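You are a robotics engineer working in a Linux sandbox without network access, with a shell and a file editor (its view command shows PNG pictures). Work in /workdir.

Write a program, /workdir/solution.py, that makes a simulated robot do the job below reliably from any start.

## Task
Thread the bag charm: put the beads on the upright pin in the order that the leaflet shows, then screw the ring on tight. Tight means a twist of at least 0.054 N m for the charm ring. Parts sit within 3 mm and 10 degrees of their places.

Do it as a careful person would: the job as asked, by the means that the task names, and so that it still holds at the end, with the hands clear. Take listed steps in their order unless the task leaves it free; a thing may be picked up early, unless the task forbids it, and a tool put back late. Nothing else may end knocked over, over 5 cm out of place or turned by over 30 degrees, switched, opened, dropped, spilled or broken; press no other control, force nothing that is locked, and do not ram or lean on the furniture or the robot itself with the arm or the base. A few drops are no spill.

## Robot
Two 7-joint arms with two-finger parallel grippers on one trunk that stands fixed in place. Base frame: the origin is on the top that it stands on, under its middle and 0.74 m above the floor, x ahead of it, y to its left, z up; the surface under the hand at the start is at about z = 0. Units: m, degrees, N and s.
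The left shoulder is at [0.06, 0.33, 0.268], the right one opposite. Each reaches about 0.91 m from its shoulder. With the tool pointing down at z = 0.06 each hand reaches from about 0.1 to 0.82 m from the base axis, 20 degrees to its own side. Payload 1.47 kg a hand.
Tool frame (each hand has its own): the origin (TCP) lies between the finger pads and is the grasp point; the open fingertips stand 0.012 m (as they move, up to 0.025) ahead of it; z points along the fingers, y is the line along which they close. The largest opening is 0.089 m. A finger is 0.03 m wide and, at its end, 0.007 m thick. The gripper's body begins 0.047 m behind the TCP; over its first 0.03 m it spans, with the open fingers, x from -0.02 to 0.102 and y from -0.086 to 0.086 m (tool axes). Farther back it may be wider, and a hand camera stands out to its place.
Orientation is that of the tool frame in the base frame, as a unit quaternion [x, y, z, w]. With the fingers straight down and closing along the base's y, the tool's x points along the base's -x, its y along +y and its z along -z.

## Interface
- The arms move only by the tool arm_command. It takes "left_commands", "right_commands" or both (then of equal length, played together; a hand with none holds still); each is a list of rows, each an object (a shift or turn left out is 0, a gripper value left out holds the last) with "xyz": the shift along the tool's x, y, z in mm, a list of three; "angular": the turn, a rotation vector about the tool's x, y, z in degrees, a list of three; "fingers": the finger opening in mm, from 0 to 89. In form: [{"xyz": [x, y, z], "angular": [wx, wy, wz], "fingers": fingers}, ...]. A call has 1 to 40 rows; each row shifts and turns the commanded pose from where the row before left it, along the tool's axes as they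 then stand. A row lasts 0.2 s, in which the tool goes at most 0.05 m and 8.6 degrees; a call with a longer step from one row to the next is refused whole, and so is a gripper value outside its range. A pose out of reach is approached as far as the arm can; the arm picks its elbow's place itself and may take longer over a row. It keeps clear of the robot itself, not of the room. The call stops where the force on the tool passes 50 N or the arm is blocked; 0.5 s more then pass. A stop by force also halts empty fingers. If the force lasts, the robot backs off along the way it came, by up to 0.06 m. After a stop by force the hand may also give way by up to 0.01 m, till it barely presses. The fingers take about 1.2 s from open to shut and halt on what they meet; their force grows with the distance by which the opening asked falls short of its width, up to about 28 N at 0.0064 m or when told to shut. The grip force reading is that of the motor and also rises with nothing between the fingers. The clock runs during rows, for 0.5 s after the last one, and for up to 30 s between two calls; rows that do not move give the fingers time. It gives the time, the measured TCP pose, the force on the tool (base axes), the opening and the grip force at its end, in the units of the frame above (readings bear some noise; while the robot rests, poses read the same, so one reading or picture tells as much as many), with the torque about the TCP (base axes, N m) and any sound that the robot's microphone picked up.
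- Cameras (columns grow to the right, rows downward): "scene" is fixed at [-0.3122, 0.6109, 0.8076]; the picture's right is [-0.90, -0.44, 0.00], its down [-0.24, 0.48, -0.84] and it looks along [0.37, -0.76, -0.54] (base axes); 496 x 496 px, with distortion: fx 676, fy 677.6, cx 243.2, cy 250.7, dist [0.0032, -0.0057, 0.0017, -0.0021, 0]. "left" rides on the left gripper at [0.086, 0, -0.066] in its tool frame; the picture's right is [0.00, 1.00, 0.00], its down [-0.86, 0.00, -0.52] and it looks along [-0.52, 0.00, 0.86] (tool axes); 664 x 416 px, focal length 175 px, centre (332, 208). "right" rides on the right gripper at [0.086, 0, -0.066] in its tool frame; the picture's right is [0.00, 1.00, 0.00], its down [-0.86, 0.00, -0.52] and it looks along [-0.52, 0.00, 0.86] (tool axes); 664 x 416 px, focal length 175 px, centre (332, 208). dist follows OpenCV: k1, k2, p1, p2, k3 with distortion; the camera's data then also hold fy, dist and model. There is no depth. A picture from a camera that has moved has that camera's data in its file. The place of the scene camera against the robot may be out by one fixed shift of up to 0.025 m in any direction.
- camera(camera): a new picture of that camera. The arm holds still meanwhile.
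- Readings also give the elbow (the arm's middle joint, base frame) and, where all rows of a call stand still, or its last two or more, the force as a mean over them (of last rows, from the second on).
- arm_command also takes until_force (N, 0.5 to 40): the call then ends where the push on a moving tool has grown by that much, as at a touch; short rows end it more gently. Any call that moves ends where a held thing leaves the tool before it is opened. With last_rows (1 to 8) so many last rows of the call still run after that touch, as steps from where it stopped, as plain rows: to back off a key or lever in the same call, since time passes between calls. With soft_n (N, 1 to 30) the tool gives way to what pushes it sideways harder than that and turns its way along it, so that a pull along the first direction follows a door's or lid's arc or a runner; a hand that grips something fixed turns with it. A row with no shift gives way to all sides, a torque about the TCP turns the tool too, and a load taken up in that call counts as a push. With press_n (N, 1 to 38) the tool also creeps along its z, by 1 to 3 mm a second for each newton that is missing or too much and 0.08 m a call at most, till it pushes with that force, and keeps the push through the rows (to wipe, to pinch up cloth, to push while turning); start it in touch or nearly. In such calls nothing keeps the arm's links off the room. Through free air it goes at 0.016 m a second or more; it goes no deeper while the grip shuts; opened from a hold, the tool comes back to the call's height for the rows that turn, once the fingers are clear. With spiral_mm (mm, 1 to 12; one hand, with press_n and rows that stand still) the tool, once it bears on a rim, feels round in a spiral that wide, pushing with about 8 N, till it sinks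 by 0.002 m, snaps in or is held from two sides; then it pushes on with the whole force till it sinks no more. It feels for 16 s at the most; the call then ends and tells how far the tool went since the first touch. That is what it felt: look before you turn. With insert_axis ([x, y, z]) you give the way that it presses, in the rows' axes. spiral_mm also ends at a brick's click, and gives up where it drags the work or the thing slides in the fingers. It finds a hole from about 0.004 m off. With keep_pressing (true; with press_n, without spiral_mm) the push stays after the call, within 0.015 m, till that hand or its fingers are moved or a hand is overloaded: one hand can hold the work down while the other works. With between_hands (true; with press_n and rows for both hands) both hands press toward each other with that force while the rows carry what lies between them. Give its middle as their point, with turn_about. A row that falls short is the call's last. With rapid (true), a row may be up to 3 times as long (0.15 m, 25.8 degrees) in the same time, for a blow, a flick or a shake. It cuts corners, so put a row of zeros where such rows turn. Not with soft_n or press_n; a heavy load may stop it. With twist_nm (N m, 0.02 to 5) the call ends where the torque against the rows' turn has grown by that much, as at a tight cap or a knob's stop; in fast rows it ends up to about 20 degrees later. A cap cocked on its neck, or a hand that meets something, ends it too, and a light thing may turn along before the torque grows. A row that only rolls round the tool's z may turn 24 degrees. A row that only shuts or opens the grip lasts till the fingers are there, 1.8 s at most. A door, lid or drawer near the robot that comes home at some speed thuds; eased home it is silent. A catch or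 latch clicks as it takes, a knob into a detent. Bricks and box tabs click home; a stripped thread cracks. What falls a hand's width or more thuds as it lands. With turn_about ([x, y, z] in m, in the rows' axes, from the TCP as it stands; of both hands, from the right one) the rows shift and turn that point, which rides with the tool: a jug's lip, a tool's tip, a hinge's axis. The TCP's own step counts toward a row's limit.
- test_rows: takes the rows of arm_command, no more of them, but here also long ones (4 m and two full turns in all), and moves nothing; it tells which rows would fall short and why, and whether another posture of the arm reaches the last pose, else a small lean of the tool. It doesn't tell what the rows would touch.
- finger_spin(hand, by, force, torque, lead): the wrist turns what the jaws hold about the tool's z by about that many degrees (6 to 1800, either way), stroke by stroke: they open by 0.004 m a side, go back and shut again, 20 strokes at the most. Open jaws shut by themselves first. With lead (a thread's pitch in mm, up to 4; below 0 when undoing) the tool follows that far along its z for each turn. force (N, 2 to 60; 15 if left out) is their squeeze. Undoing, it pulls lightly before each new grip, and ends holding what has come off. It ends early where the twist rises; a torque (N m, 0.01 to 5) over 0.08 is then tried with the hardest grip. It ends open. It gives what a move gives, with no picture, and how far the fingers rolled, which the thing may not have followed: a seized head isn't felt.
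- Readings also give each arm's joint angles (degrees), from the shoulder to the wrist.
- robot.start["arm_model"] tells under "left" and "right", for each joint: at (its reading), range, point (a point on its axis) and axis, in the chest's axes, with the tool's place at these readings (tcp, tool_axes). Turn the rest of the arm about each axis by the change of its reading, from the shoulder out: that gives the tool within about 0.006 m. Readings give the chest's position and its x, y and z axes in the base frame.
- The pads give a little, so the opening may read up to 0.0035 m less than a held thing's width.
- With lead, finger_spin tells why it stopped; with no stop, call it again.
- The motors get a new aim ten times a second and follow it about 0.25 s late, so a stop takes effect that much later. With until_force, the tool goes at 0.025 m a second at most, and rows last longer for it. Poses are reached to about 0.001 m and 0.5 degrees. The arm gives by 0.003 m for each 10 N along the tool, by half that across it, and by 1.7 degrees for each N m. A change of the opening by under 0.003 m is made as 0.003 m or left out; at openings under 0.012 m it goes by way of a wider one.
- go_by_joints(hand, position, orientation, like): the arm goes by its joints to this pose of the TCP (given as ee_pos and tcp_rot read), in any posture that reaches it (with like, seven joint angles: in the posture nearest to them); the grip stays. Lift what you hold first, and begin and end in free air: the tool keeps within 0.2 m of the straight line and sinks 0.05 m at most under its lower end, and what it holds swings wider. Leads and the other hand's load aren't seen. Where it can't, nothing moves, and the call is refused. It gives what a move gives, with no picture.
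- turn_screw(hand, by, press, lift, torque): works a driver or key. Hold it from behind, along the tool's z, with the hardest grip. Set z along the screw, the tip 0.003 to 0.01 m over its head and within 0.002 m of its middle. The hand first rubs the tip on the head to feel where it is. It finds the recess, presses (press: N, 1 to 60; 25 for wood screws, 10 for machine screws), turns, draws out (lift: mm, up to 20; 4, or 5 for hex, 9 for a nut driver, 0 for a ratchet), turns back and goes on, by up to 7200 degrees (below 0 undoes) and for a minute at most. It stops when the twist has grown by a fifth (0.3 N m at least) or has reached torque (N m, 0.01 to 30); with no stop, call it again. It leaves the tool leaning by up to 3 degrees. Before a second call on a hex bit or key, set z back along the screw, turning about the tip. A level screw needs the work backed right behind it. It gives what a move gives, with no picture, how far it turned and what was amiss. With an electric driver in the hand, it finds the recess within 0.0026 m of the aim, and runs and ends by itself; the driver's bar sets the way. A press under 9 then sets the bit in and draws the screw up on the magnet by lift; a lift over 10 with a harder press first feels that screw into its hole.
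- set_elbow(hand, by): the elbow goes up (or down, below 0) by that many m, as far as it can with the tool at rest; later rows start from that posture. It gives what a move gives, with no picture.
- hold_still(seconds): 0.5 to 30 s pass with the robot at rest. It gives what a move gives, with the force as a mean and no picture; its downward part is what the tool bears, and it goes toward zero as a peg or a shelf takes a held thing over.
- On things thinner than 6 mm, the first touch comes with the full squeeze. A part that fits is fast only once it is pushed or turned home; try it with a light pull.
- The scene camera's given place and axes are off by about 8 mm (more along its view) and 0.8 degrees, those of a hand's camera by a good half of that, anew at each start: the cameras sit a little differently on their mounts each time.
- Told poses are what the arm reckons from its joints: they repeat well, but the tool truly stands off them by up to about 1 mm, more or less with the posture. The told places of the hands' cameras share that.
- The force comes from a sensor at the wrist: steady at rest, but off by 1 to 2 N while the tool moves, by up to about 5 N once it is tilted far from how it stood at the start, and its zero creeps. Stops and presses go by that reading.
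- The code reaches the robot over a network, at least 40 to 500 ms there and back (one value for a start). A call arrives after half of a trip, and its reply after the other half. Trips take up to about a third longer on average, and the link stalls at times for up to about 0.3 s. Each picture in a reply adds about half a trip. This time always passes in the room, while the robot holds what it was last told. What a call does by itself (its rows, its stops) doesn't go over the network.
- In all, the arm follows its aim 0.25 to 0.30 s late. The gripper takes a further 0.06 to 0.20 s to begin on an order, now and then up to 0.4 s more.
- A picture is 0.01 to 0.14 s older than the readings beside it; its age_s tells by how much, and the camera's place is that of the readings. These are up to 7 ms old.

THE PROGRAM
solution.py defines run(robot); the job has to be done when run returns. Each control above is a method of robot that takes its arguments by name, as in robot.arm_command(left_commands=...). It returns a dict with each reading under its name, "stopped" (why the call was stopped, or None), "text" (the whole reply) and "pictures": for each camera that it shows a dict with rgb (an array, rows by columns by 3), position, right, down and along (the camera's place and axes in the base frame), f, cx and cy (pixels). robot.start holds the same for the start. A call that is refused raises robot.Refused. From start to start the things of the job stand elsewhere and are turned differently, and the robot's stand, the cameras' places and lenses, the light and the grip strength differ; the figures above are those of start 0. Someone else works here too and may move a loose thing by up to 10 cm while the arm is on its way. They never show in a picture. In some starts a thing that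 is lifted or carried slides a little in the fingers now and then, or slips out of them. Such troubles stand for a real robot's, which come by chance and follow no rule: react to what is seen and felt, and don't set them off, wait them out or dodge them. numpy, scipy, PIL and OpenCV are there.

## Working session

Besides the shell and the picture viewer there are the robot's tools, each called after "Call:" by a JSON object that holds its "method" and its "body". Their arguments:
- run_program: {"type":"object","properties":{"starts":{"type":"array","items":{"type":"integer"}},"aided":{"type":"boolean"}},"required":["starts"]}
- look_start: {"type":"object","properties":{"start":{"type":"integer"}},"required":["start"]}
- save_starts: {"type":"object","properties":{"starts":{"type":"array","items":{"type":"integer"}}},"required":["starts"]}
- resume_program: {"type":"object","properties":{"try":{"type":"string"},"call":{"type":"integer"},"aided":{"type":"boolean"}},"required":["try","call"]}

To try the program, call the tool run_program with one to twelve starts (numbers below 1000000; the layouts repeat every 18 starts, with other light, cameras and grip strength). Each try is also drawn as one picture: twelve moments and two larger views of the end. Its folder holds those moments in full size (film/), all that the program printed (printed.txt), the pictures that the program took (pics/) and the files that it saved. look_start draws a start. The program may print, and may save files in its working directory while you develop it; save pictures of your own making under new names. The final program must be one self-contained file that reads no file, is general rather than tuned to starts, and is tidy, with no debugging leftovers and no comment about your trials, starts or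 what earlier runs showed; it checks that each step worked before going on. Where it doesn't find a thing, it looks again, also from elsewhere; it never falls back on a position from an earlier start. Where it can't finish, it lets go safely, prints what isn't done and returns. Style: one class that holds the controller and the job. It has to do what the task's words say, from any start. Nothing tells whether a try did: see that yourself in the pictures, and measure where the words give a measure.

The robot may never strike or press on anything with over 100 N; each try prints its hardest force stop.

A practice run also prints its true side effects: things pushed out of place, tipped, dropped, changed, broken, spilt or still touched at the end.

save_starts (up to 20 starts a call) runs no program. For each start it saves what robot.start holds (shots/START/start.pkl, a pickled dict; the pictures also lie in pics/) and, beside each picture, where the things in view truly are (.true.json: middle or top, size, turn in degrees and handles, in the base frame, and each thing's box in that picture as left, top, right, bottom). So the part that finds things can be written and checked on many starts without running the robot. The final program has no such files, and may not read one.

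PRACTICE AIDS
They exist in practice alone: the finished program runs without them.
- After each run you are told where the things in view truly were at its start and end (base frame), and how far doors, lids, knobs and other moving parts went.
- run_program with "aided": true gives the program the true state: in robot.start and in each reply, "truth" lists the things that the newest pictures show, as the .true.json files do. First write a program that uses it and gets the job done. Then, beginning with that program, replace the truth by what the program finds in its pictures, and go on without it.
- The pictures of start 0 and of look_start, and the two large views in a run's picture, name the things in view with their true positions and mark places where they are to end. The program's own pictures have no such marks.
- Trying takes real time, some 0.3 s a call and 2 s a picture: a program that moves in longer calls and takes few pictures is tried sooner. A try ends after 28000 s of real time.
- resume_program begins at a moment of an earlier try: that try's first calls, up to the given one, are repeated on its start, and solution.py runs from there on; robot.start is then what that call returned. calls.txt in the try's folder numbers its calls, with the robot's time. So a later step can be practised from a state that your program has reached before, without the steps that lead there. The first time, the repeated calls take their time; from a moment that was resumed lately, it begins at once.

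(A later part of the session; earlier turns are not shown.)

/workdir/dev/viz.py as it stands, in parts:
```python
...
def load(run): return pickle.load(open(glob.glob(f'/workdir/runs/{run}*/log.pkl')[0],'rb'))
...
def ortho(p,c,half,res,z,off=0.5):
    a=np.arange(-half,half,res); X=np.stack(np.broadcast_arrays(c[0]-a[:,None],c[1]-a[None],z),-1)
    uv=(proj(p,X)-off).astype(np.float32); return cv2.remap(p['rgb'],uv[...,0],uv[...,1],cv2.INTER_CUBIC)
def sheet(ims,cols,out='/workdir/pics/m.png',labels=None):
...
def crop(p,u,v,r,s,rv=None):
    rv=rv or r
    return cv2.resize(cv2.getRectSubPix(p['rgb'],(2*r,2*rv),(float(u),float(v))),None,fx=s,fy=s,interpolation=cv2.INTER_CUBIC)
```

```bash
cd /workdir && cat dev/viz.py dev/fake.py && cat runs/015_start5/printed.txt | head -100 && ls runs/015_start5/pics | head -100
```

```text
import pickle,numpy as np,cv2,glob
def load(run): return pickle.load(open(glob.glob(f'/workdir/runs/{run}*/log.pkl')[0],'rb'))
def proj(p,X):
    d=X-p['position']; z=d@p['along']; z=np.where(z>1e-3,z,1e-3)
    return np.stack([p['cx']+p['f']*(d@p['right'])/z,p['cy']+p['f']*(d@p['down'])/z],-1)
def ortho(p,c,half,res,z,off=0.5):
    a=np.arange(-half,half,res); X=np.stack(np.broadcast_arrays(c[0]-a[:,None],c[1]-a[None],z),-1)
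    uv=(proj(p,X)-off).astype(np.float32); return cv2.remap(p['rgb'],uv[...,0],uv[...,1],cv2.INTER_CUBIC)
def sheet(ims,cols,out='/workdir/pics/m.png',labels=None):
    h=max(i.shape[0] for i in ims); w=max(i.shape[1] for i in ims); rows=-(-len(ims)//cols); M=np.zeros((rows*h,cols*w,3),np.uint8)
    for k,i in enumerate(ims):
        i=np.clip(i,0,255).astype(np.uint8)
        if i.ndim==2: i=np.dstack([i]*3)
        i=np.ascontiguousarray(i)
        if labels: cv2.putText(i,str(labels[k]),(2,11),0,0.4,(255,255,0),1)
        M[k//cols*h:k//cols*h+i.shape[0],k%cols*w:k%cols*w+i.shape[1]]=i
    cv2.imwrite(out,M[...,::-1])
def crop(p,u,v,r,s,rv=None):
    rv=rv or r
    return cv2.resize(cv2.getRectSubPix(p['rgb'],(2*r,2*rv),(float(u),float(v))),None,fx=s,fy=s,interpolation=cv2.INTER_CUBIC)
import sys,pickle,json,numpy as np,os
sys.path.insert(0,'/workdir')
import solution as S
from scipy.spatial.transform import Rotation as Rot
class Fake:
    class Refused(Exception): pass
    def __init__(s,n):
        s.start=pickle.load(open(f'/workdir/shots/{n}/start.pkl','rb')); th={}
        for c in ['scene','left','right']:
            for t in json.load(open(f'/workdir/shots/{n}/pics/000_{c}.true.json'))['things']:
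                if 'centre' in t: th[(t['name'],tuple(t['centre']))]=t
        s.start['truth']=list(th.values()); s.st=dict(s.start,text=''); s.k=S.CharmThreader(s)
    def setq(s,h,q):
        f=s.k.forward(h,q[None]); s.st[h+'_joint angles']=q.tolist(); s.st[h+'_ee_pos']=f['tcp'][0].round(4).tolist(); s.st[h+'_tcp_rot']=Rot.from_matrix(f['tool'][0]).as_quat()
    def go_by_joints(s,hand,position,orientation,like): s.setq(hand,np.array(like)); s.st['stopped']=None; return dict(s.st)
    def camera(s,camera): return dict(pictures=s.start['pictures'],truth=[t for t in s.start['truth'] if s.st[camera+'_grip_width']>0.02])
    def finger_spin(s,**k): return dict(s.st)
    def arm_command(s,until_force=None,**k):
        h='left' if 'left_commands' in k else 'right'; p=np.array(s.st[h+'_ee_pos']); R=Rot.from_quat(s.st[h+'_tcp_rot']).as_matrix(); q=np.array([s.st[h+'_joint angles']]); s.st['stopped']=None
        for r in k[h+'_commands']:
            p=p+R@np.array(r.get('xyz',[0,0,0]))/1000; R=R@Rot.from_rotvec(r.get('angular',[0,0,0]),degrees=True).as_matrix()
            if 'fingers' in r: s.st[h+'_grip_width']=max(0.0135,r['fingers']/1000)
            q,_=s.k.inverse(h,q,p[None],R[None],4)
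            if until_force and (p+R@S.TOE)[2]<0.0062: s.st['stopped']='force'; break
        s.setq(h,q[0]); return dict(s.st)
os.chdir('/tmp')
for n in sys.argv[1:]:
    S.run(Fake(int(n))); os.system('grep -v "^  " /tmp/trace.txt | grep -v "held off" | sed "s/np.float64//g; s/np.int64//g"')
MOVED {'kind': 'white', 'at': array([ 0.155, -0.408,  0.014]), 'yaw': -46.0}
000_left.json
000_left.png
000_right.json
000_right.png
000_scene.json
000_scene.png
002_left.json
002_left.png
005_right.json
005_right.png
013_left.json
013_left.png
015_left.json
015_left.png
020_left.json
020_left.png
023_left.json
023_left.png
025_left.json
025_left.png
030_left.json
030_left.png
044_left.json
044_left.png
047_left.json
047_left.png
056_left.json
056_left.png
065_left.json
065_left.png
077_right.json
077_right.png
091_right.json
091_right.png
094_right.json
094_right.png
100_right.json
100_right.png
108_right.json
108_right.png
114_left.json
114_left.png
127_left.json
127_left.png
129_left.json
129_left.png
137_left.json
137_left.png
146_left.json
146_left.png
151_right.json
151_right.png
164_right.json
164_right.png
166_right.json
166_right.png
174_right.json
174_right.png
182_right.json
182_right.png
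188_left.json
188_left.png
200_left.json
200_left.png
202_left.json
202_left.png
210_left.json
210_left.png
217_left.json
217_left.png
224_right.json
224_right.png
241_right.json
241_right.png
247_right.json
247_right.png
259_right.json
259_right.png
261_right.json
261_right.png
265_right.json
265_right.png
271_right.json
271_right.png
279_right.json
279_right.png
286_right.json
286_right.png
291_right.json
291_right.png
298_right.json
298_right.png
302_right.json
302_right.png
308_right.json
308_right.png
314_right.json
314_right.png
321_right.json
321_right.png
```

```bash
cd /workdir && cat > /tmp/a.py <<'E'
import sys; sys.path.insert(0,'/workdir/dev')
from viz import *
L=load('015')
print([ (i,e['tag'],e['hand'][0]) for i,e in enumerate(L)])
sheet([L[i]['pic']['rgb'] for i in (2,3,4,5,6,7)],2,labels=[L[i]['tag'] for i in (2,3,4,5,6,7)])
E
python /tmp/a.py
```

```text
[(0, 'start', 'l'), (1, 'start', 'r'), (2, 'over', 'l'), (3, 'mat', 'l'), (4, 'mat', 'l'), (5, 'leaflet', 'l'), (6, 'leaflet', 'l'), (7, 'hover gold', 'l'), (8, 'sight gold', 'l'), (9, 'sight gold', 'l'), (10, 'tip gold', 'l'), (11, 'done gold', 'l'), (12, 'hover teal', 'r'), (13, 'sight teal', 'r'), (14, 'sight teal', 'r'), (15, 'tip teal', 'r'), (16, 'done teal', 'r'), (17, 'hover white', 'l'), (18, 'sight white', 'l'), (19, 'sight white', 'l'), (20, 'tip white', 'l'), (21, 'done white', 'l'), (22, 'hover pink', 'r'), (23, 'sight pink', 'r'), (24, 'sight pink', 'r'), (25, 'tip pink', 'r'), (26, 'done pink', 'r'), (27, 'hover purple', 'l'), (28, 'sight purple', 'l'), (29, 'sight purple', 'l'), (30, 'tip purple', 'l'), (31, 'done purple', 'l'), (32, 'hover white', 'r'), (33, 'hover white', 'r'), (34, 'hover white', 'r'), (35, 'sight white', 'r'), (36, 'sight white', 'r'), (37, 'tip white', 'r'), (38,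 'tip white', 'r'), (39, 'tip white', 'r'), (40, 'tip white', 'r'), (41, 'tip white', 'r'), (42, 'tip white', 'r'), (43, 'tip white', 'r'), (44, 'tip white', 'r'), (45, 'tip white', 'r'), (46, 'tip white', 'r'), (47, 'tip white', 'r'), (48, 'tip white', 'r'), (49, 'tip white', 'r'), (50, 'tip white', 'r'), (51, 'tip white', 'r'), (52, 'done white', 'r'), (53, 'hover red', 'l'), (54, 'sight red', 'l'), (55, 'sight red', 'l'), (56, 'tip red', 'l'), (57, 'done red', 'l'), (58, 'hover gold', 'r'), (59, 'sight gold', 'r'), (60, 'sight gold', 'r'), (61, 'tip gold', 'r'), (62, 'done gold', 'r'), (63, 'hover ring', 'r'), (64, 'sight ring', 'r'), (65, 'sight ring', 'r'), (66, 'tip ring', 'r'), (67, 'seated', 'r'), (68, 'released', 'r'), (69, 'ringtop', 'r'), (70, 'spun', 'r'), (71, 'spun', 'r'), (72, 'spun', 'r'), (73, 'spun', 'r'), (74, 'spun', 'r'), (75, 'spun', 'r'), (76, 'spun', 'r'), (77, 'spun', 'r'), (78, 'spun', 'r'), (79, 'spun', 'r'), (80, 'spun', 'r'), (81, 'end', 'r')]
```

View /workdir/pics/m.png

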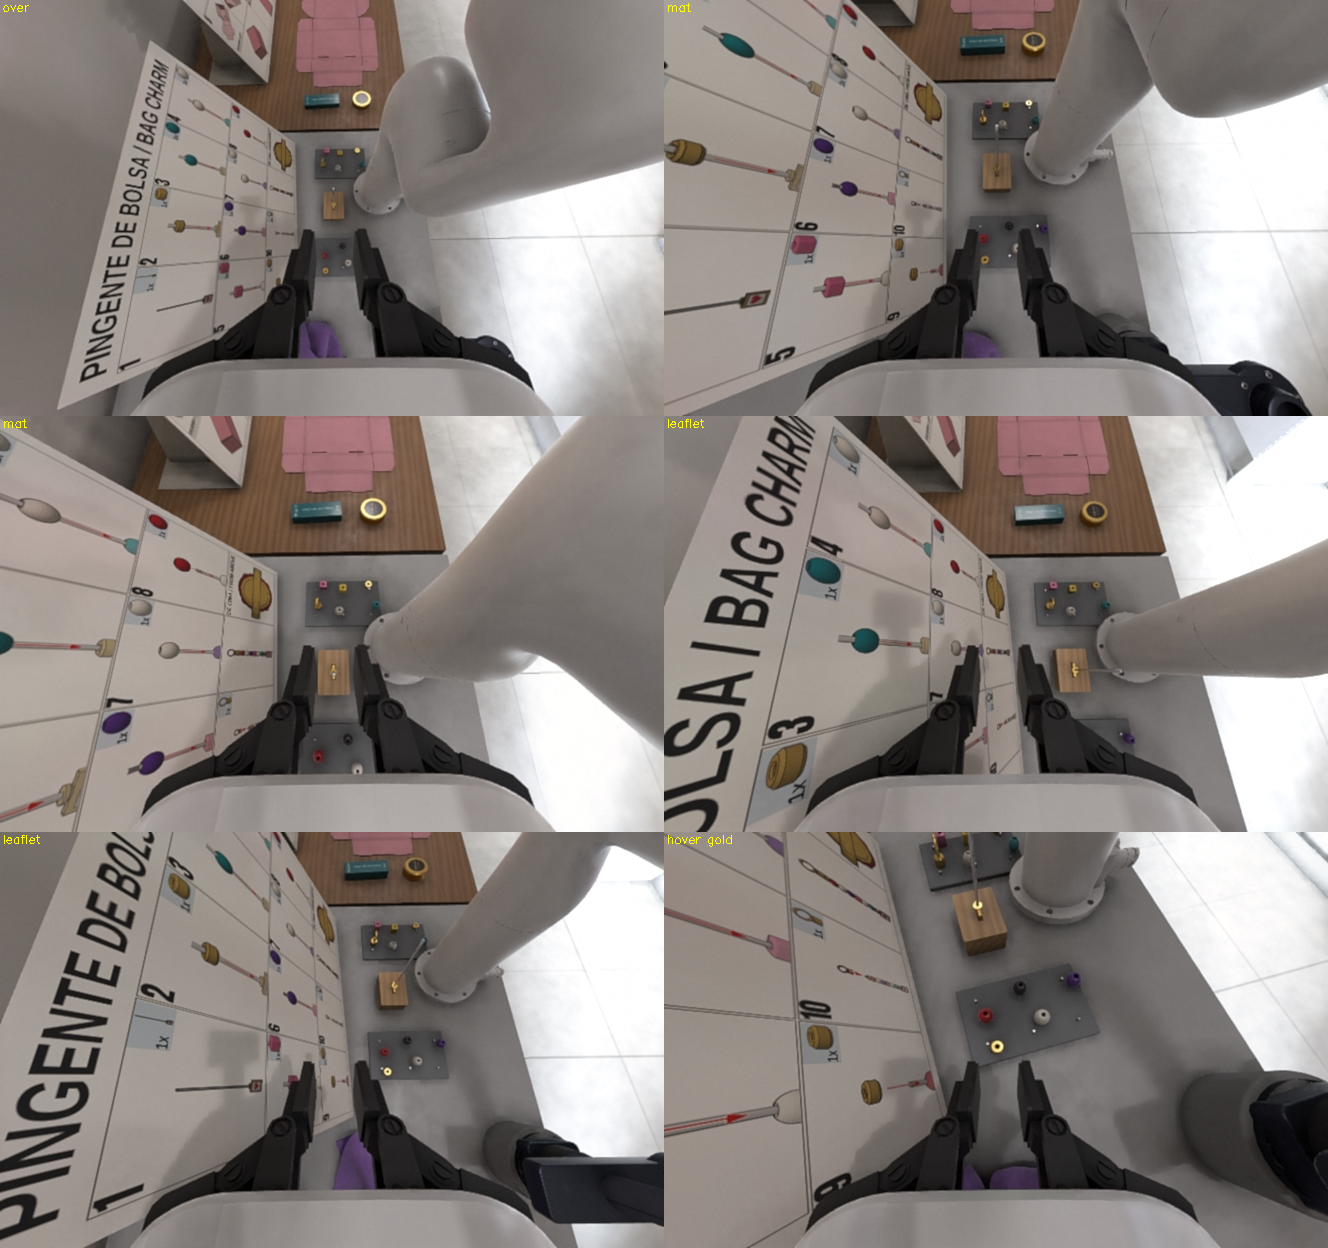

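View /workdir/start0/pics/000_scene.png

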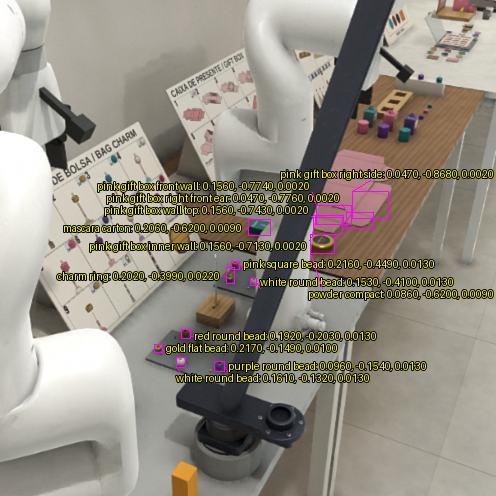

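```bash
cd /workdir && cat > /tmp/a.py <<'E'
import sys; sys.path.insert(0,'/workdir/dev')
from viz import *
L=load('015')
ids=[i for i,e in enumerate(L) if e['tag'].startswith('sight')]
sheet([crop(L[i]['pic'],332,195,90,2,75) for i in ids][:16],4,labels=[L[i]['tag'] for i in ids])
ids=[i for i,e in enumerate(L) if e['tag'].startswith('hover')]
sheet([crop(L[i]['pic'],332,205,60,3,50) for i in ids],4,labels=[L[i]['tag'] for i in ids],out='/workdir/pics/m2.png')
E
python /tmp/a.py
```

```text
(no output)
```

View /workdir/pics/m.png

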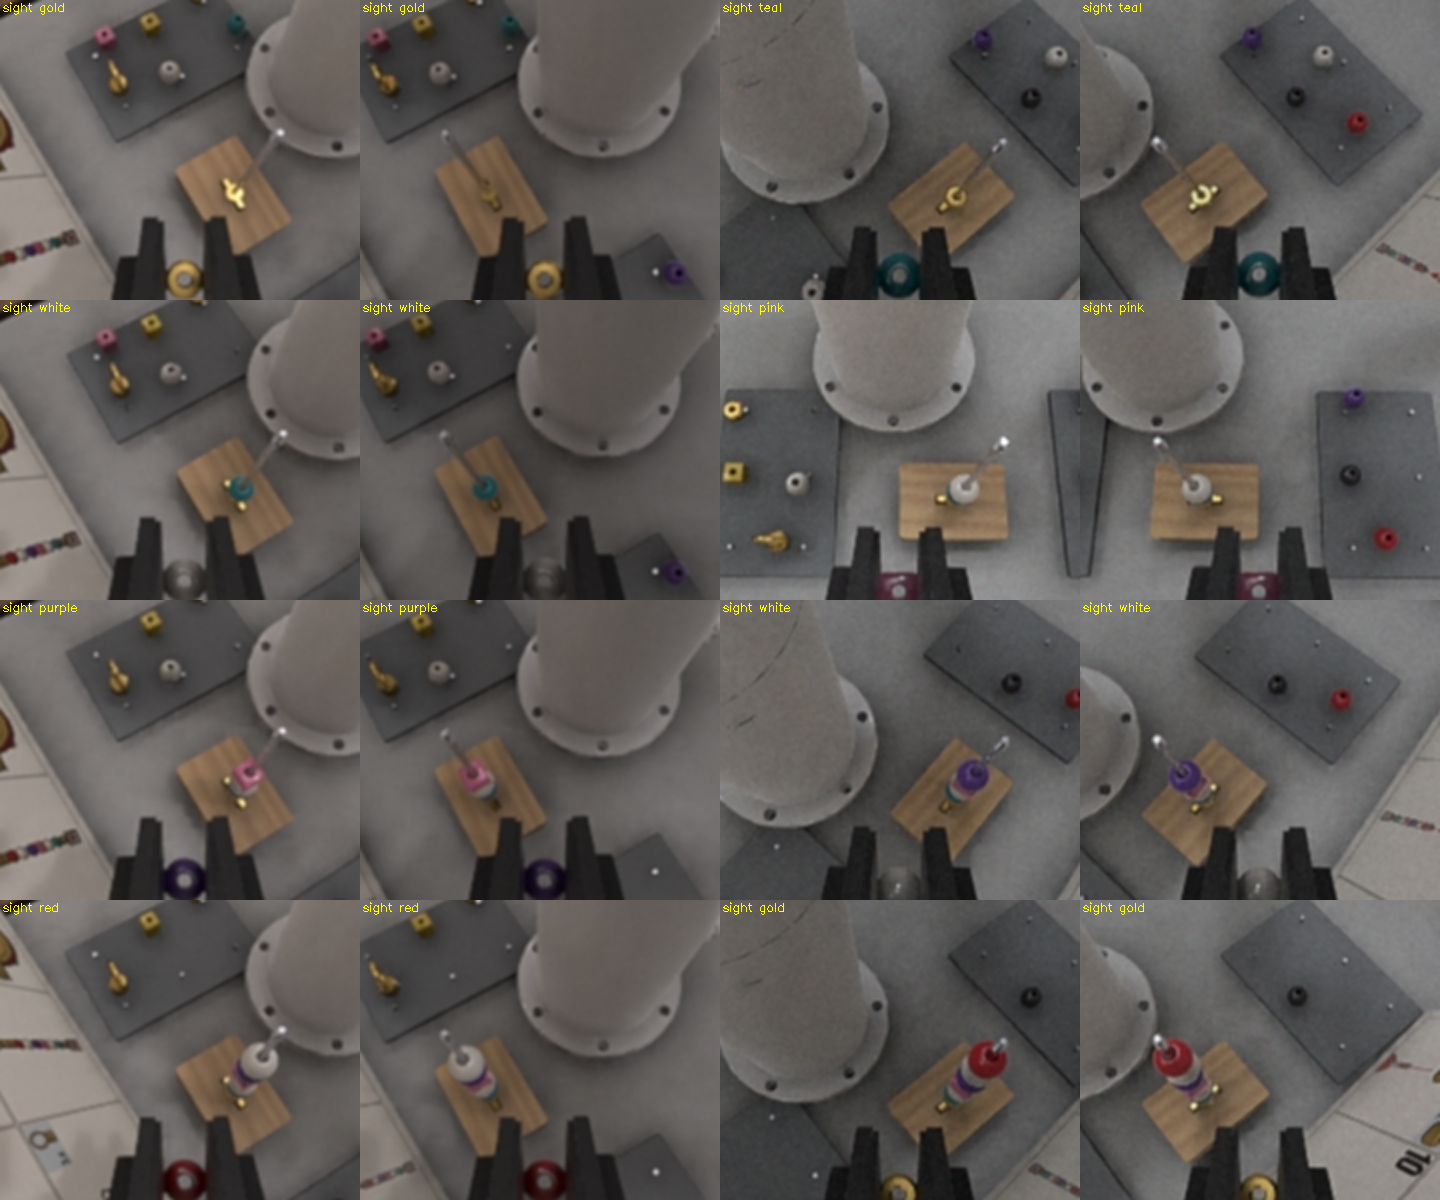

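View /workdir/pics/m2.png

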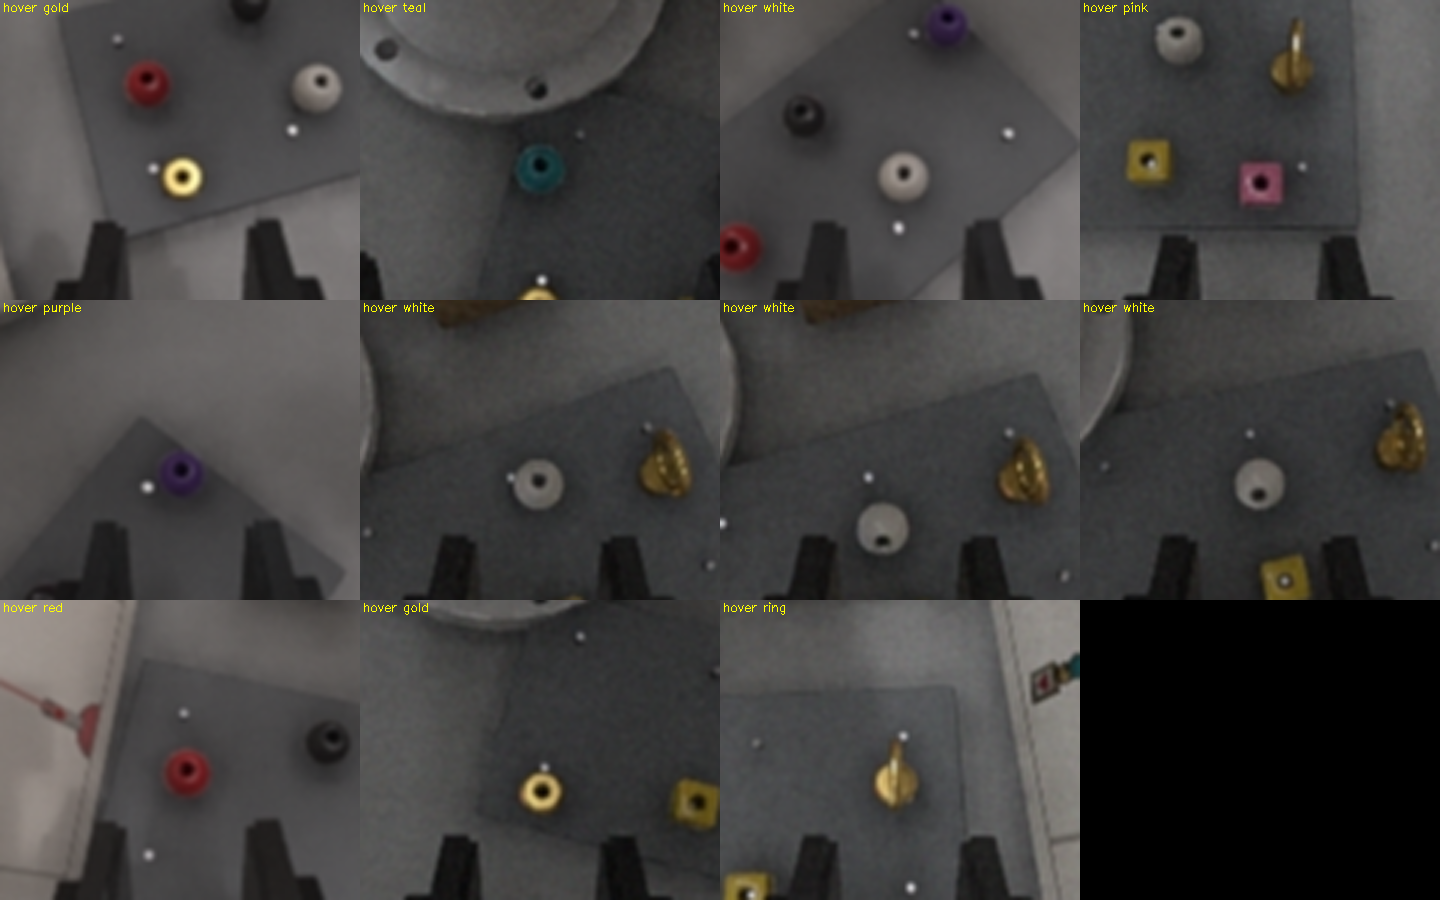

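```bash
cd /workdir && cat > /tmp/a.py <<'E'
import sys; sys.path.insert(0,'/workdir/dev')
from viz import *
import json
np.set_printoptions(suppress=True,precision=3,linewidth=200)
for n in range(18):
    s=pickle.load(open(f'/workdir/shots/{n}/start.pkl','rb'))
    th={}
    for c in ['scene','left','right']:
        for t in json.load(open(f'/workdir/shots/{n}/pics/000_{c}.true.json'))['things']: th[t['name']]=t
    l=th.get('bag charm leaflet',{})
    print(n,s['left_ee_pos'],s['right_ee_pos'],l.get('centre'),l.get('yaw'),[round(s['pictures'][c]['f'],1) for c in('left','right')],np.round(s['pictures']['scene']['position'],2))
ims=[]
for n in (1,6):
    s=pickle.load(open(f'/workdir/shots/{n}/start.pkl','rb'))
    ims+=[s['pictures']['left']['rgb'],s['pictures']['right']['rgb'],cv2.resize(s['pictures']['scene']['rgb'],(416,416))]
sheet(ims,3)
E
python /tmp/a.py; grep -n "twist_nm" -B1 -A2 runs/015_start5/trace.txt | cut -c1-140 | sed -n 1,24p
```

```text
0 [0.32, -0.0251, 0.3794] [0.0682, -0.7307, 0.2982] None None [174.9, 174.9] [-0.31  0.61  0.81]
1 [0.3693, 0.4569, 0.345] [0.4335, -0.3295, 0.3457] [0.334, 0.491, 0.133] 40.0 [174.9, 174.9] [0.63 0.01 1.07]
2 [0.3876, -0.0498, 0.3394] [0.068, -0.7303, 0.3701] [0.404, -0.262, 0.133] -77.0 [174.9, 174.9] [-0.12 -0.06  0.75]
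3 [0.3912, -0.0191, 0.3626] [0.0687, -0.7304, 0.2752] None None [174.9, 174.9] [ 0.07 -1.2   0.5 ]
4 [0.3163, -0.0486, 0.3672] [0.0683, -0.7307, 0.3325] [0.352, -0.212, 0.133] -89.0 [174.9, 174.9] [-0.1  -0.05  0.75]
5 [0.3885, -0.0483, 0.327] [0.0688, -0.7305, 0.3226] [0.367, -0.265, 0.133] -87.0 [174.9, 174.9] [-0.12  0.38  0.53]
6 [0.4627, -0.0207, 0.2856] [0.0685, -0.7304, 0.2805] [0.382, -0.234, 0.133] -106.0 [174.9, 174.9] [0.06 0.27 0.79]
7 [0.4627, -0.0042, 0.3343] [0.0695, -0.73, 0.3358] [0.351, -0.198, 0.133] -86.0 [174.9, 174.9] [-0.23  0.37  0.55]
8 [0.3889, -0.0452, 0.303] [0.0686, -0.7303, 0.3257] [0.445, -0.269, 0.133] -93.0 [174.9, 174.9] [-0.07  0.23  0.76]
9 [0.3173, -0.0436, 0.3804] [0.0676, -0.7303, 0.3784] [0.35, -0.26, 0.133] -87.0 [174.9, 174.9] [-0.15  0.21  0.78]
10 [0.4622, -0.025, 0.3238] [0.0691, -0.7304, 0.3096] [0.394, -0.182, 0.133] -103.0 [174.9, 174.9] [-0.06  0.29  0.75]
11 [0.4549, -0.086, 0.2975] [0.0693, -0.7304, 0.3598] [0.383, -0.237, 0.133] -106.0 [174.9, 174.9] [-0.09  0.24  0.72]
12 [0.455, -0.0838, 0.278] [0.0677, -0.7299, 0.2918] [0.453, -0.266, 0.133] -83.0 [174.9, 174.9] [-0.08  0.17  0.8 ]
13 [0.368, 0.4864, 0.3051] [0.4338, -0.3295, 0.3047] [0.292, 0.514, 0.133] 38.0 [174.9, 174.9] [ 0.6  -0.15  1.03]
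14 [0.3852, -0.0692, 0.3357] [0.0686, -0.7303, 0.379] [0.392, -0.224, 0.133] -81.0 [174.9, 174.9] [-0.1  -0.05  0.76]
15 [0.3172, -0.0459, 0.3803] [0.0684, -0.7305, 0.3051] None None [174.9, 174.9] [-0.11 -0.05  0.75]
16 [0.4551, -0.0843, 0.2918] [0.0682, -0.7302, 0.348] [0.454, -0.239, 0.133] -84.0 [174.9, 174.9] [-0.09 -0.05  0.76]
17 [0.3903, -0.0255, 0.3783] [0.0682, -0.7305, 0.2794] None None [174.9, 174.9] [0.14 0.46 0.5 ]
508-  arm r n1 0 t666 [0.1795, -0.2863, 0.1741] F [-0.9, -0.8, -0.2] Tz 0.03 w 0.0216 [ 23 -58   4 167  -1  89 -15] 
509:  arm r n16 {'twist_nm': 0.15} t670 [0.181, -0.2923, 0.1741] F [-0.2, -0.8, 0.2] Tz -0.01 w 0.0216 [ -3 -63   2 169  10  90  27] 
510-  arm r n1 34.0 t671 [0.181, -0.2922, 0.174] F [-0.3, -1.0, -0.4] Tz -0.02 w 0.0346 [ -3 -63   2 169  10  90  27] 
511-   T charm ring [0.176, -0.29, 0.152] -120.0 0
--
514-  arm r n1 0 t677 [0.1796, -0.2846, 0.1734] F [-0.8, -0.6, -0.7] Tz 0.04 w 0.0036 [ 30 -60   4 168  -5  89 -27] 
515:  arm r n16 {'twist_nm': 0.15} t681 [0.1809, -0.293, 0.1731] F [-0.3, -0.8, -0.3] Tz -0.01 w 0.0036 [ -3 -63   2 169  10  90  26] 
516-  arm r n1 34.0 t682 [0.1809, -0.293, 0.1731] F [-0.4, -0.8, -0.4] Tz -0.02 w 0.0338 [ -3 -63   2 169  10  90  26] 
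517-  arm r n15  t686 [0.1797, -0.2855, 0.1742] F [-0.8, -0.7, -0.8] Tz 0.04 w 0.0338 [ 30 -61   4 168  -5  89 -28] 
518-  arm r n1 0 t688 [0.1797, -0.2855, 0.1743] F [-0.9, -0.6, -0.7] Tz 0.04 w 0.0216 [ 30 -61   4 168  -5  89 -28] 
519:  arm r n16 {'twist_nm': 0.15} t692 [0.181, -0.2926, 0.174] F [-0.5, -0.9, -0.3] Tz -0.02 w 0.0216 [ -3 -63   3 169  10  90  26] 
520-  arm r n1 34.0 t693 [0.1809, -0.2926, 0.1739] F [-0.5, -1.0, -0.5] Tz -0.03 w 0.0346 [ -3 -63   3 169  11  90  26] 
521-  arm r n16  t697 [0.1784, -0.285, 0.1732] F [-0.7, -0.7, -0.6] Tz 0.04 w 0.0346 [ 30 -61   5 168  -4  89 -28] 
522-  arm r n1 0 t699 [0.1787, -0.2854, 0.1728] F [-0.7, -0.7, -0.6] Tz 0.04 w 0.0036 [ 30 -61   5 168  -4  89 -28] 
523:  arm r n16 {'twist_nm': 0.15} t703 [0.1814, -0.2925, 0.1739] F [-0.7, -0.9, -0.5] Tz -0.01 w 0.0036 [ -3 -62   2 168  11  90  26] 
524-  arm r n1 34.0 t704 [0.1816, -0.2925, 0.174] F [-0.5, -0.9, -0.6] Tz -0.03 w 0.0338 [ -3 -62   2 168  11  90  26] 
525-   T charm ring [0.176, -0.29, 0.152] -29.0 0
--
528-  arm r n1 0 t710 [0.1791, -0.2848, 0.1737] F [-0.8, -0.5, -0.7] Tz 0.05 w 0.0216 [ 30 -61   5 168  -4  89 -28] 
529:  arm r n16 {'twist_nm': 0.15} t714 [0.182, -0.294, 0.1737] F [-0.6, -0.3, 0.0] Tz -0.02 w 0.0216 [ -4 -62   3 168  10  90  26] 
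530-  arm r n1 34.0 t715 [0.1821, -0.294, 0.1737] F [-0.5, -0.9, -0.4] Tz -0.02 w 0.0346 [ -4 -62   3 168  10  90  26] 
531-  arm r n15  t719 [0.1785, -0.2848, 0.1732] F [-0.8, -0.5, -0.7] Tz 0.05 w 0.0346 [ 30 -61   4 168  -5  89 -27] 
532-  arm r n1 0 t721 [0.1786, -0.2848, 0.1732] F [-0.9, -0.6, -0.7] Tz 0.05 w 0.0036 [ 30 -61   4 168  -5  89 -27] 
533:  arm r n16 {'twist_nm': 0.15} t725 [0.1807, -0.293, 0.1737] F [-0.6, -1.0, -0.5] Tz -0.01 w 0.0036 [ -3 -63   2 169  10  90  26] 
```

View /workdir/pics/m.png

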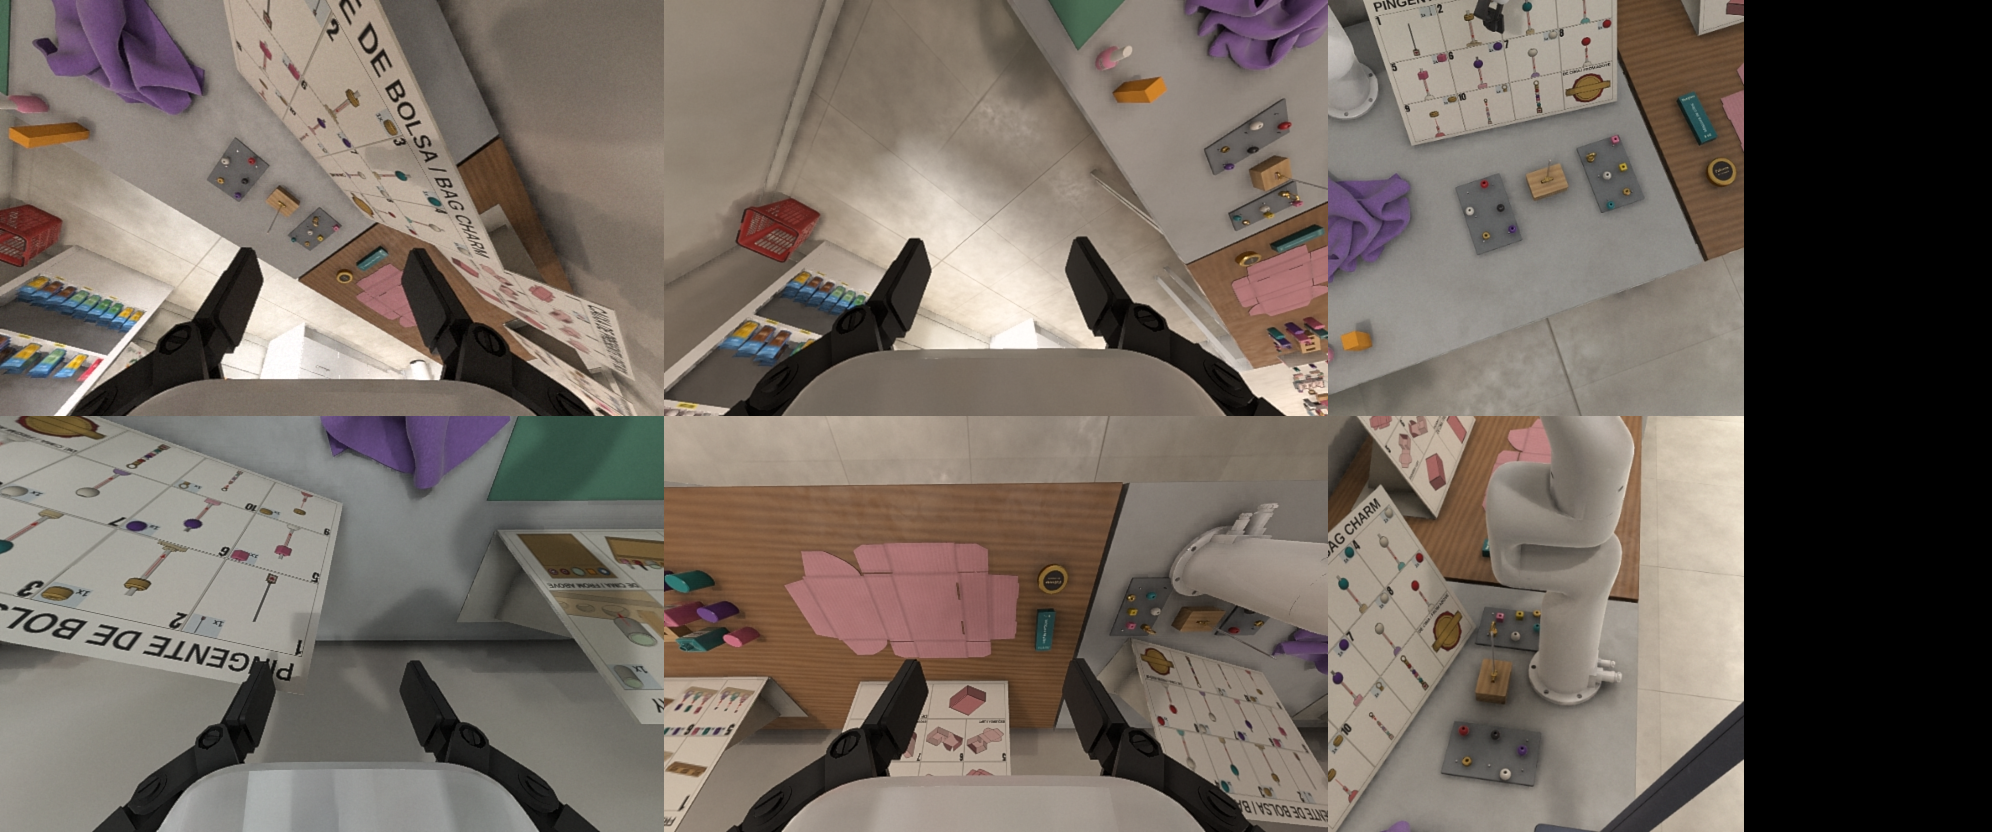

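```bash
cd /workdir && cat > /tmp/a.py <<'E'
import sys; sys.path.insert(0,'/workdir/dev')
from viz import *
s=pickle.load(open(f'/workdir/shots/0/start.pkl','rb'))
print({k:(v if k!='rgb' else v.shape) for k,v in s['pictures']['scene'].items()})
print({k:(v if k!='rgb' else v.shape) for k,v in s['pictures']['left'].items()})
ims=[]
for n in range(18):
    s=pickle.load(open(f'/workdir/shots/{n}/start.pkl','rb'))
    c=(0.504,0.33) if n in(1,13) else (0.176,-0.29)
    ims+=[np.hstack([ortho(s['pictures'][k],c,0.22,0.002,0.015)[30:-30] for k in('scene',)])]
sheet(ims,6,labels=range(18))
L=load('015')
sheet([crop(L[0]['pic'],332,270,130,5,50),crop(L[1]['pic'],332,270,130,5,50),np.hstack([crop(L[i]['pic'],332,260,65,5,50) for i in (6,22)])],1,out='/workdir/pics/m2.png')
E
python /tmp/a.py
```

```text
{'position': array([-0.3122,  0.6109,  0.8076]), 'right': array([-0.8974, -0.4411,  0.    ]), 'down': array([-0.2368,  0.4817, -0.8437]), 'along': array([ 0.3722, -0.7572, -0.5368]), 'f': 676.0, 'cx': 243.2, 'cy': 250.7, 'fy': 677.6, 'dist': array([ 0.0032, -0.0057,  0.0017, -0.0021,  0.    ]), 'model': 'radial', 'age_s': 0.082, 'rgb': (496, 496, 3)}
{'position': array([ 0.2336, -0.0256,  0.4466]), 'right': array([3.e-04, 1.e+00, 7.e-04]), 'down': array([ 8.565e-01, -6.000e-04,  5.162e-01]), 'along': array([ 5.162e-01,  5.000e-04, -8.565e-01]), 'f': 174.9, 'cx': 332.0, 'cy': 208.0, 'age_s': 0.054, 'rgb': (416, 664, 3)}
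```

View /workdir/pics/m.png

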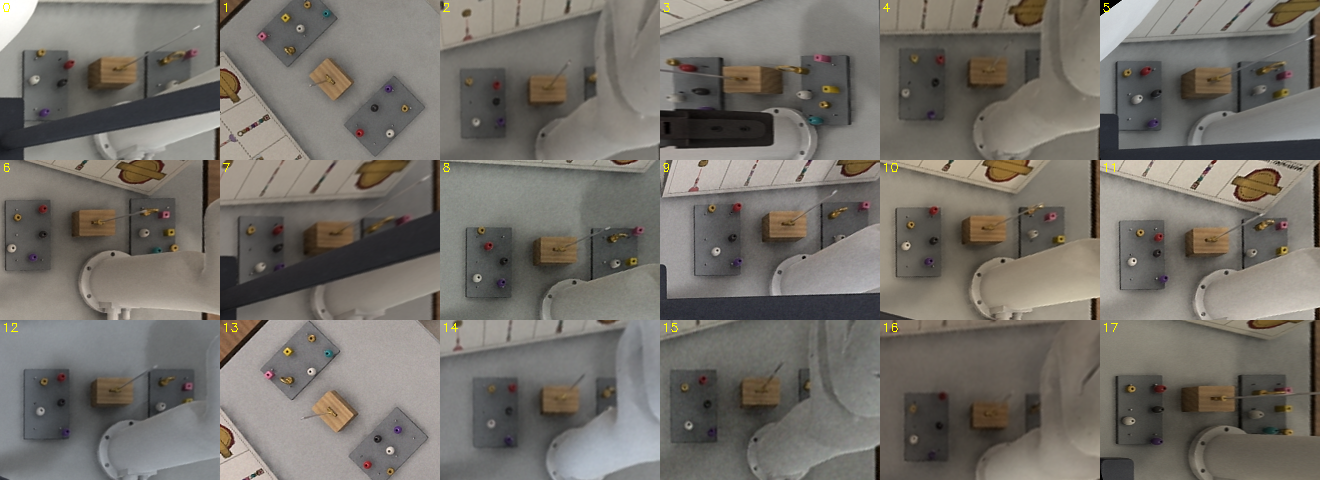

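View /workdir/pics/m2.png

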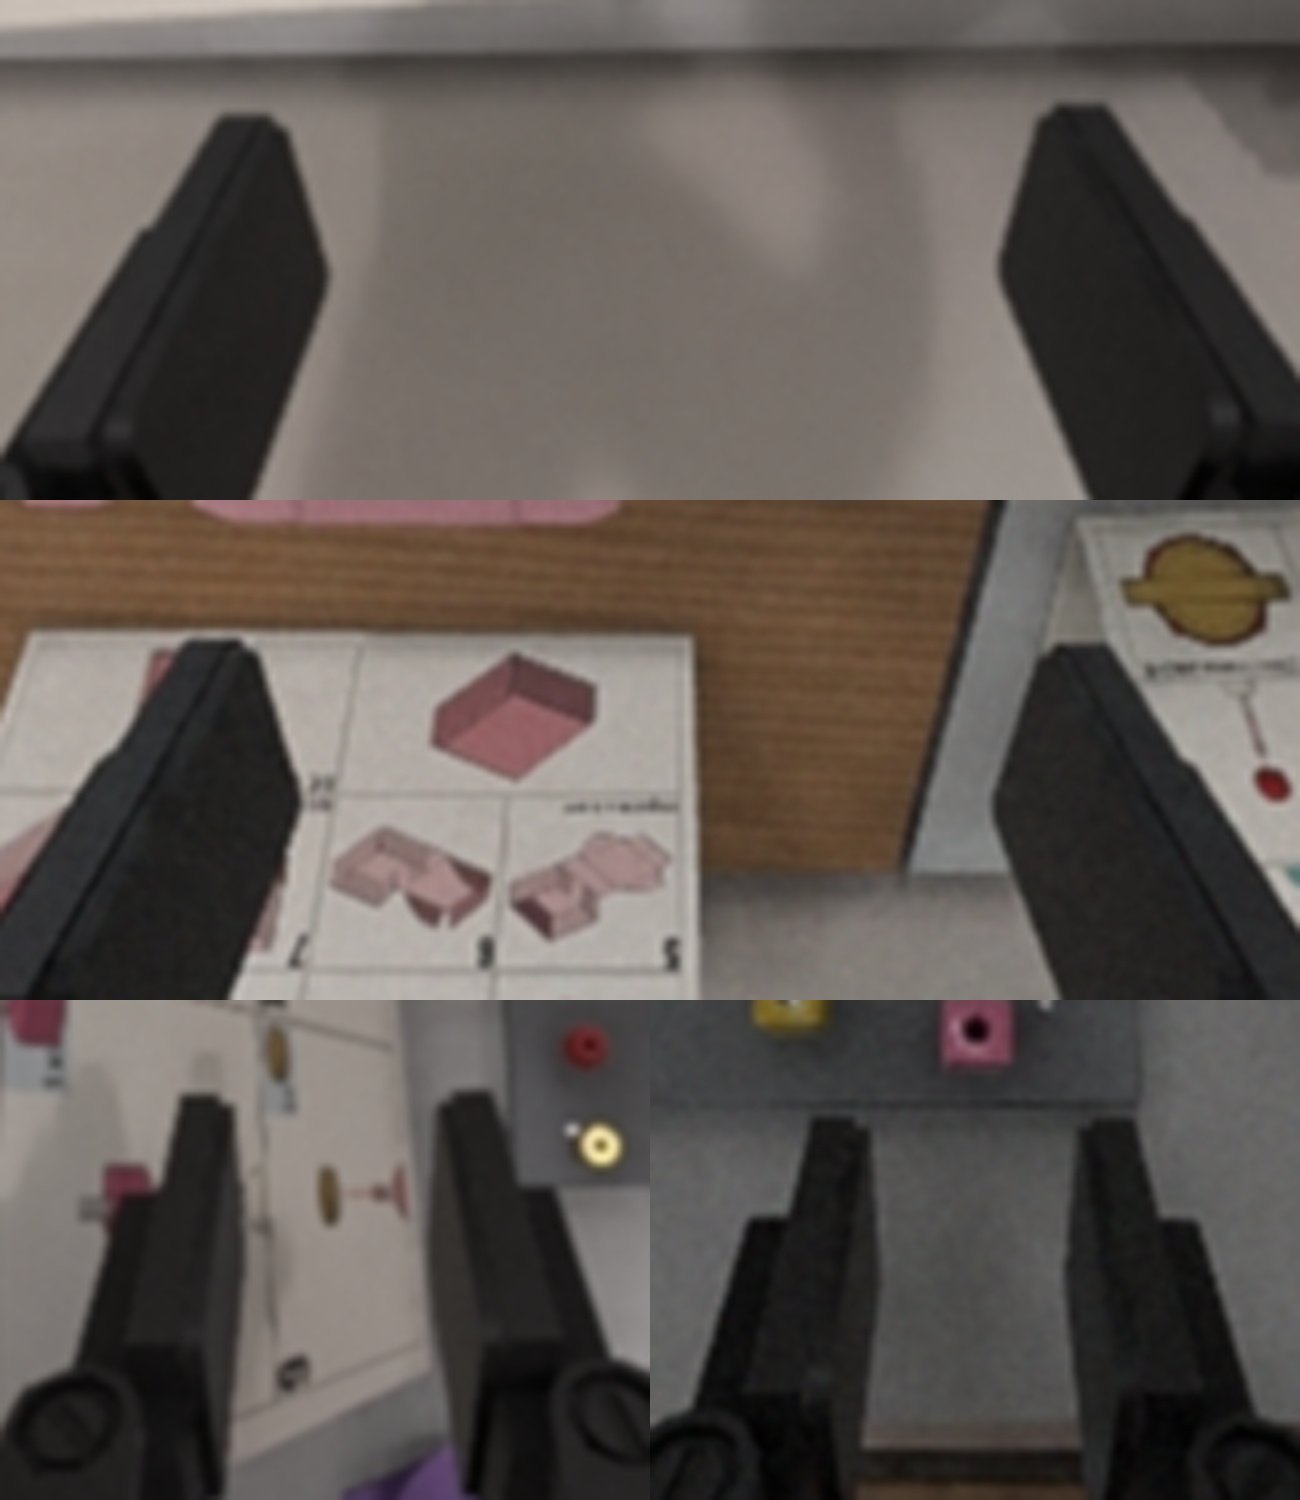

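```bash
cd /workdir && cat > /tmp/a.py <<'E'
# measure finger outline: fit per-picture camera offset + common outline constants
import sys; sys.path.insert(0,'/workdir/dev')
from viz import *
from scipy import ndimage, optimize
from scipy.spatial.transform import Rotation as R
np.set_printoptions(suppress=True,precision=2,linewidth=200)
reach=lambda o: np.sqrt(0.055 ** 2 - (o / 2 - 0.009) ** 2) - 0.0305
ims=[];acc=0
for n in range(18):
    s=pickle.load(open(f'/workdir/shots/{n}/start.pkl','rb'))
    for h in('left','right'):
        p=s['pictures'][h]; T=R.from_quat(s[h+'_tcp_rot']).as_matrix(); P=np.array(s[h+'_ee_pos'])
        if n<5: print(n,h,(p['position']-P)@T*1000,p['right']@T*100,p['along']@T*100,s[h+'_grip_width'])
        acc=acc+p['rgb'].astype(float)/36
        if n<6: ims.append(crop(p,332,270,130,2,50))
ims.append(crop(dict(rgb=acc.astype(np.uint8)),332,270,130,2,50))
sheet(ims,3)
E
python /tmp/a.py
```

```text
0 left [ 86.53  -0.5  -67.03] [ -0.03 100.    -0.07] [-51.79   0.05  85.55] 0.0887
0 right [ 85.17  -0.03 -66.37] [ -0.02 100.    -0.13] [-51.65   0.11  85.62] 0.0887
1 left [ 86.5   -0.13 -67.3 ] [ -0.14 100.    -0.21] [-51.69   0.11  85.6 ] 0.0888
1 right [ 85.3   0.2 -66.2] [ -0.02 100.    -0.23] [-51.68   0.18  85.62] 0.0888
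2 left [ 86.63  -0.17 -66.73] [ -0.09 100.     0.12] [-51.93  -0.15  85.47] 0.0887
2 right [ 85.1   0.  -66.4] [ -0.17 100.     0.18] [-51.8   -0.24  85.53] 0.0887
3 left [ 86.5   -0.13 -67.  ] [ -0.01 100.    -0.01] [-51.7    0.01  85.6 ] 0.0888
3 right [ 85.4   0.1 -66.4] [  0.12 100.    -0.01] [-51.66   0.07  85.63] 0.0888
4 left [ 86.5   -0.07 -67.  ] [  0.15 100.    -0.03] [-51.73   0.09  85.58] 0.0888
4 right [ 85.2   0.  -66.5] [  0.26 100.     0.  ] [-51.82   0.13  85.52] 0.0888
```

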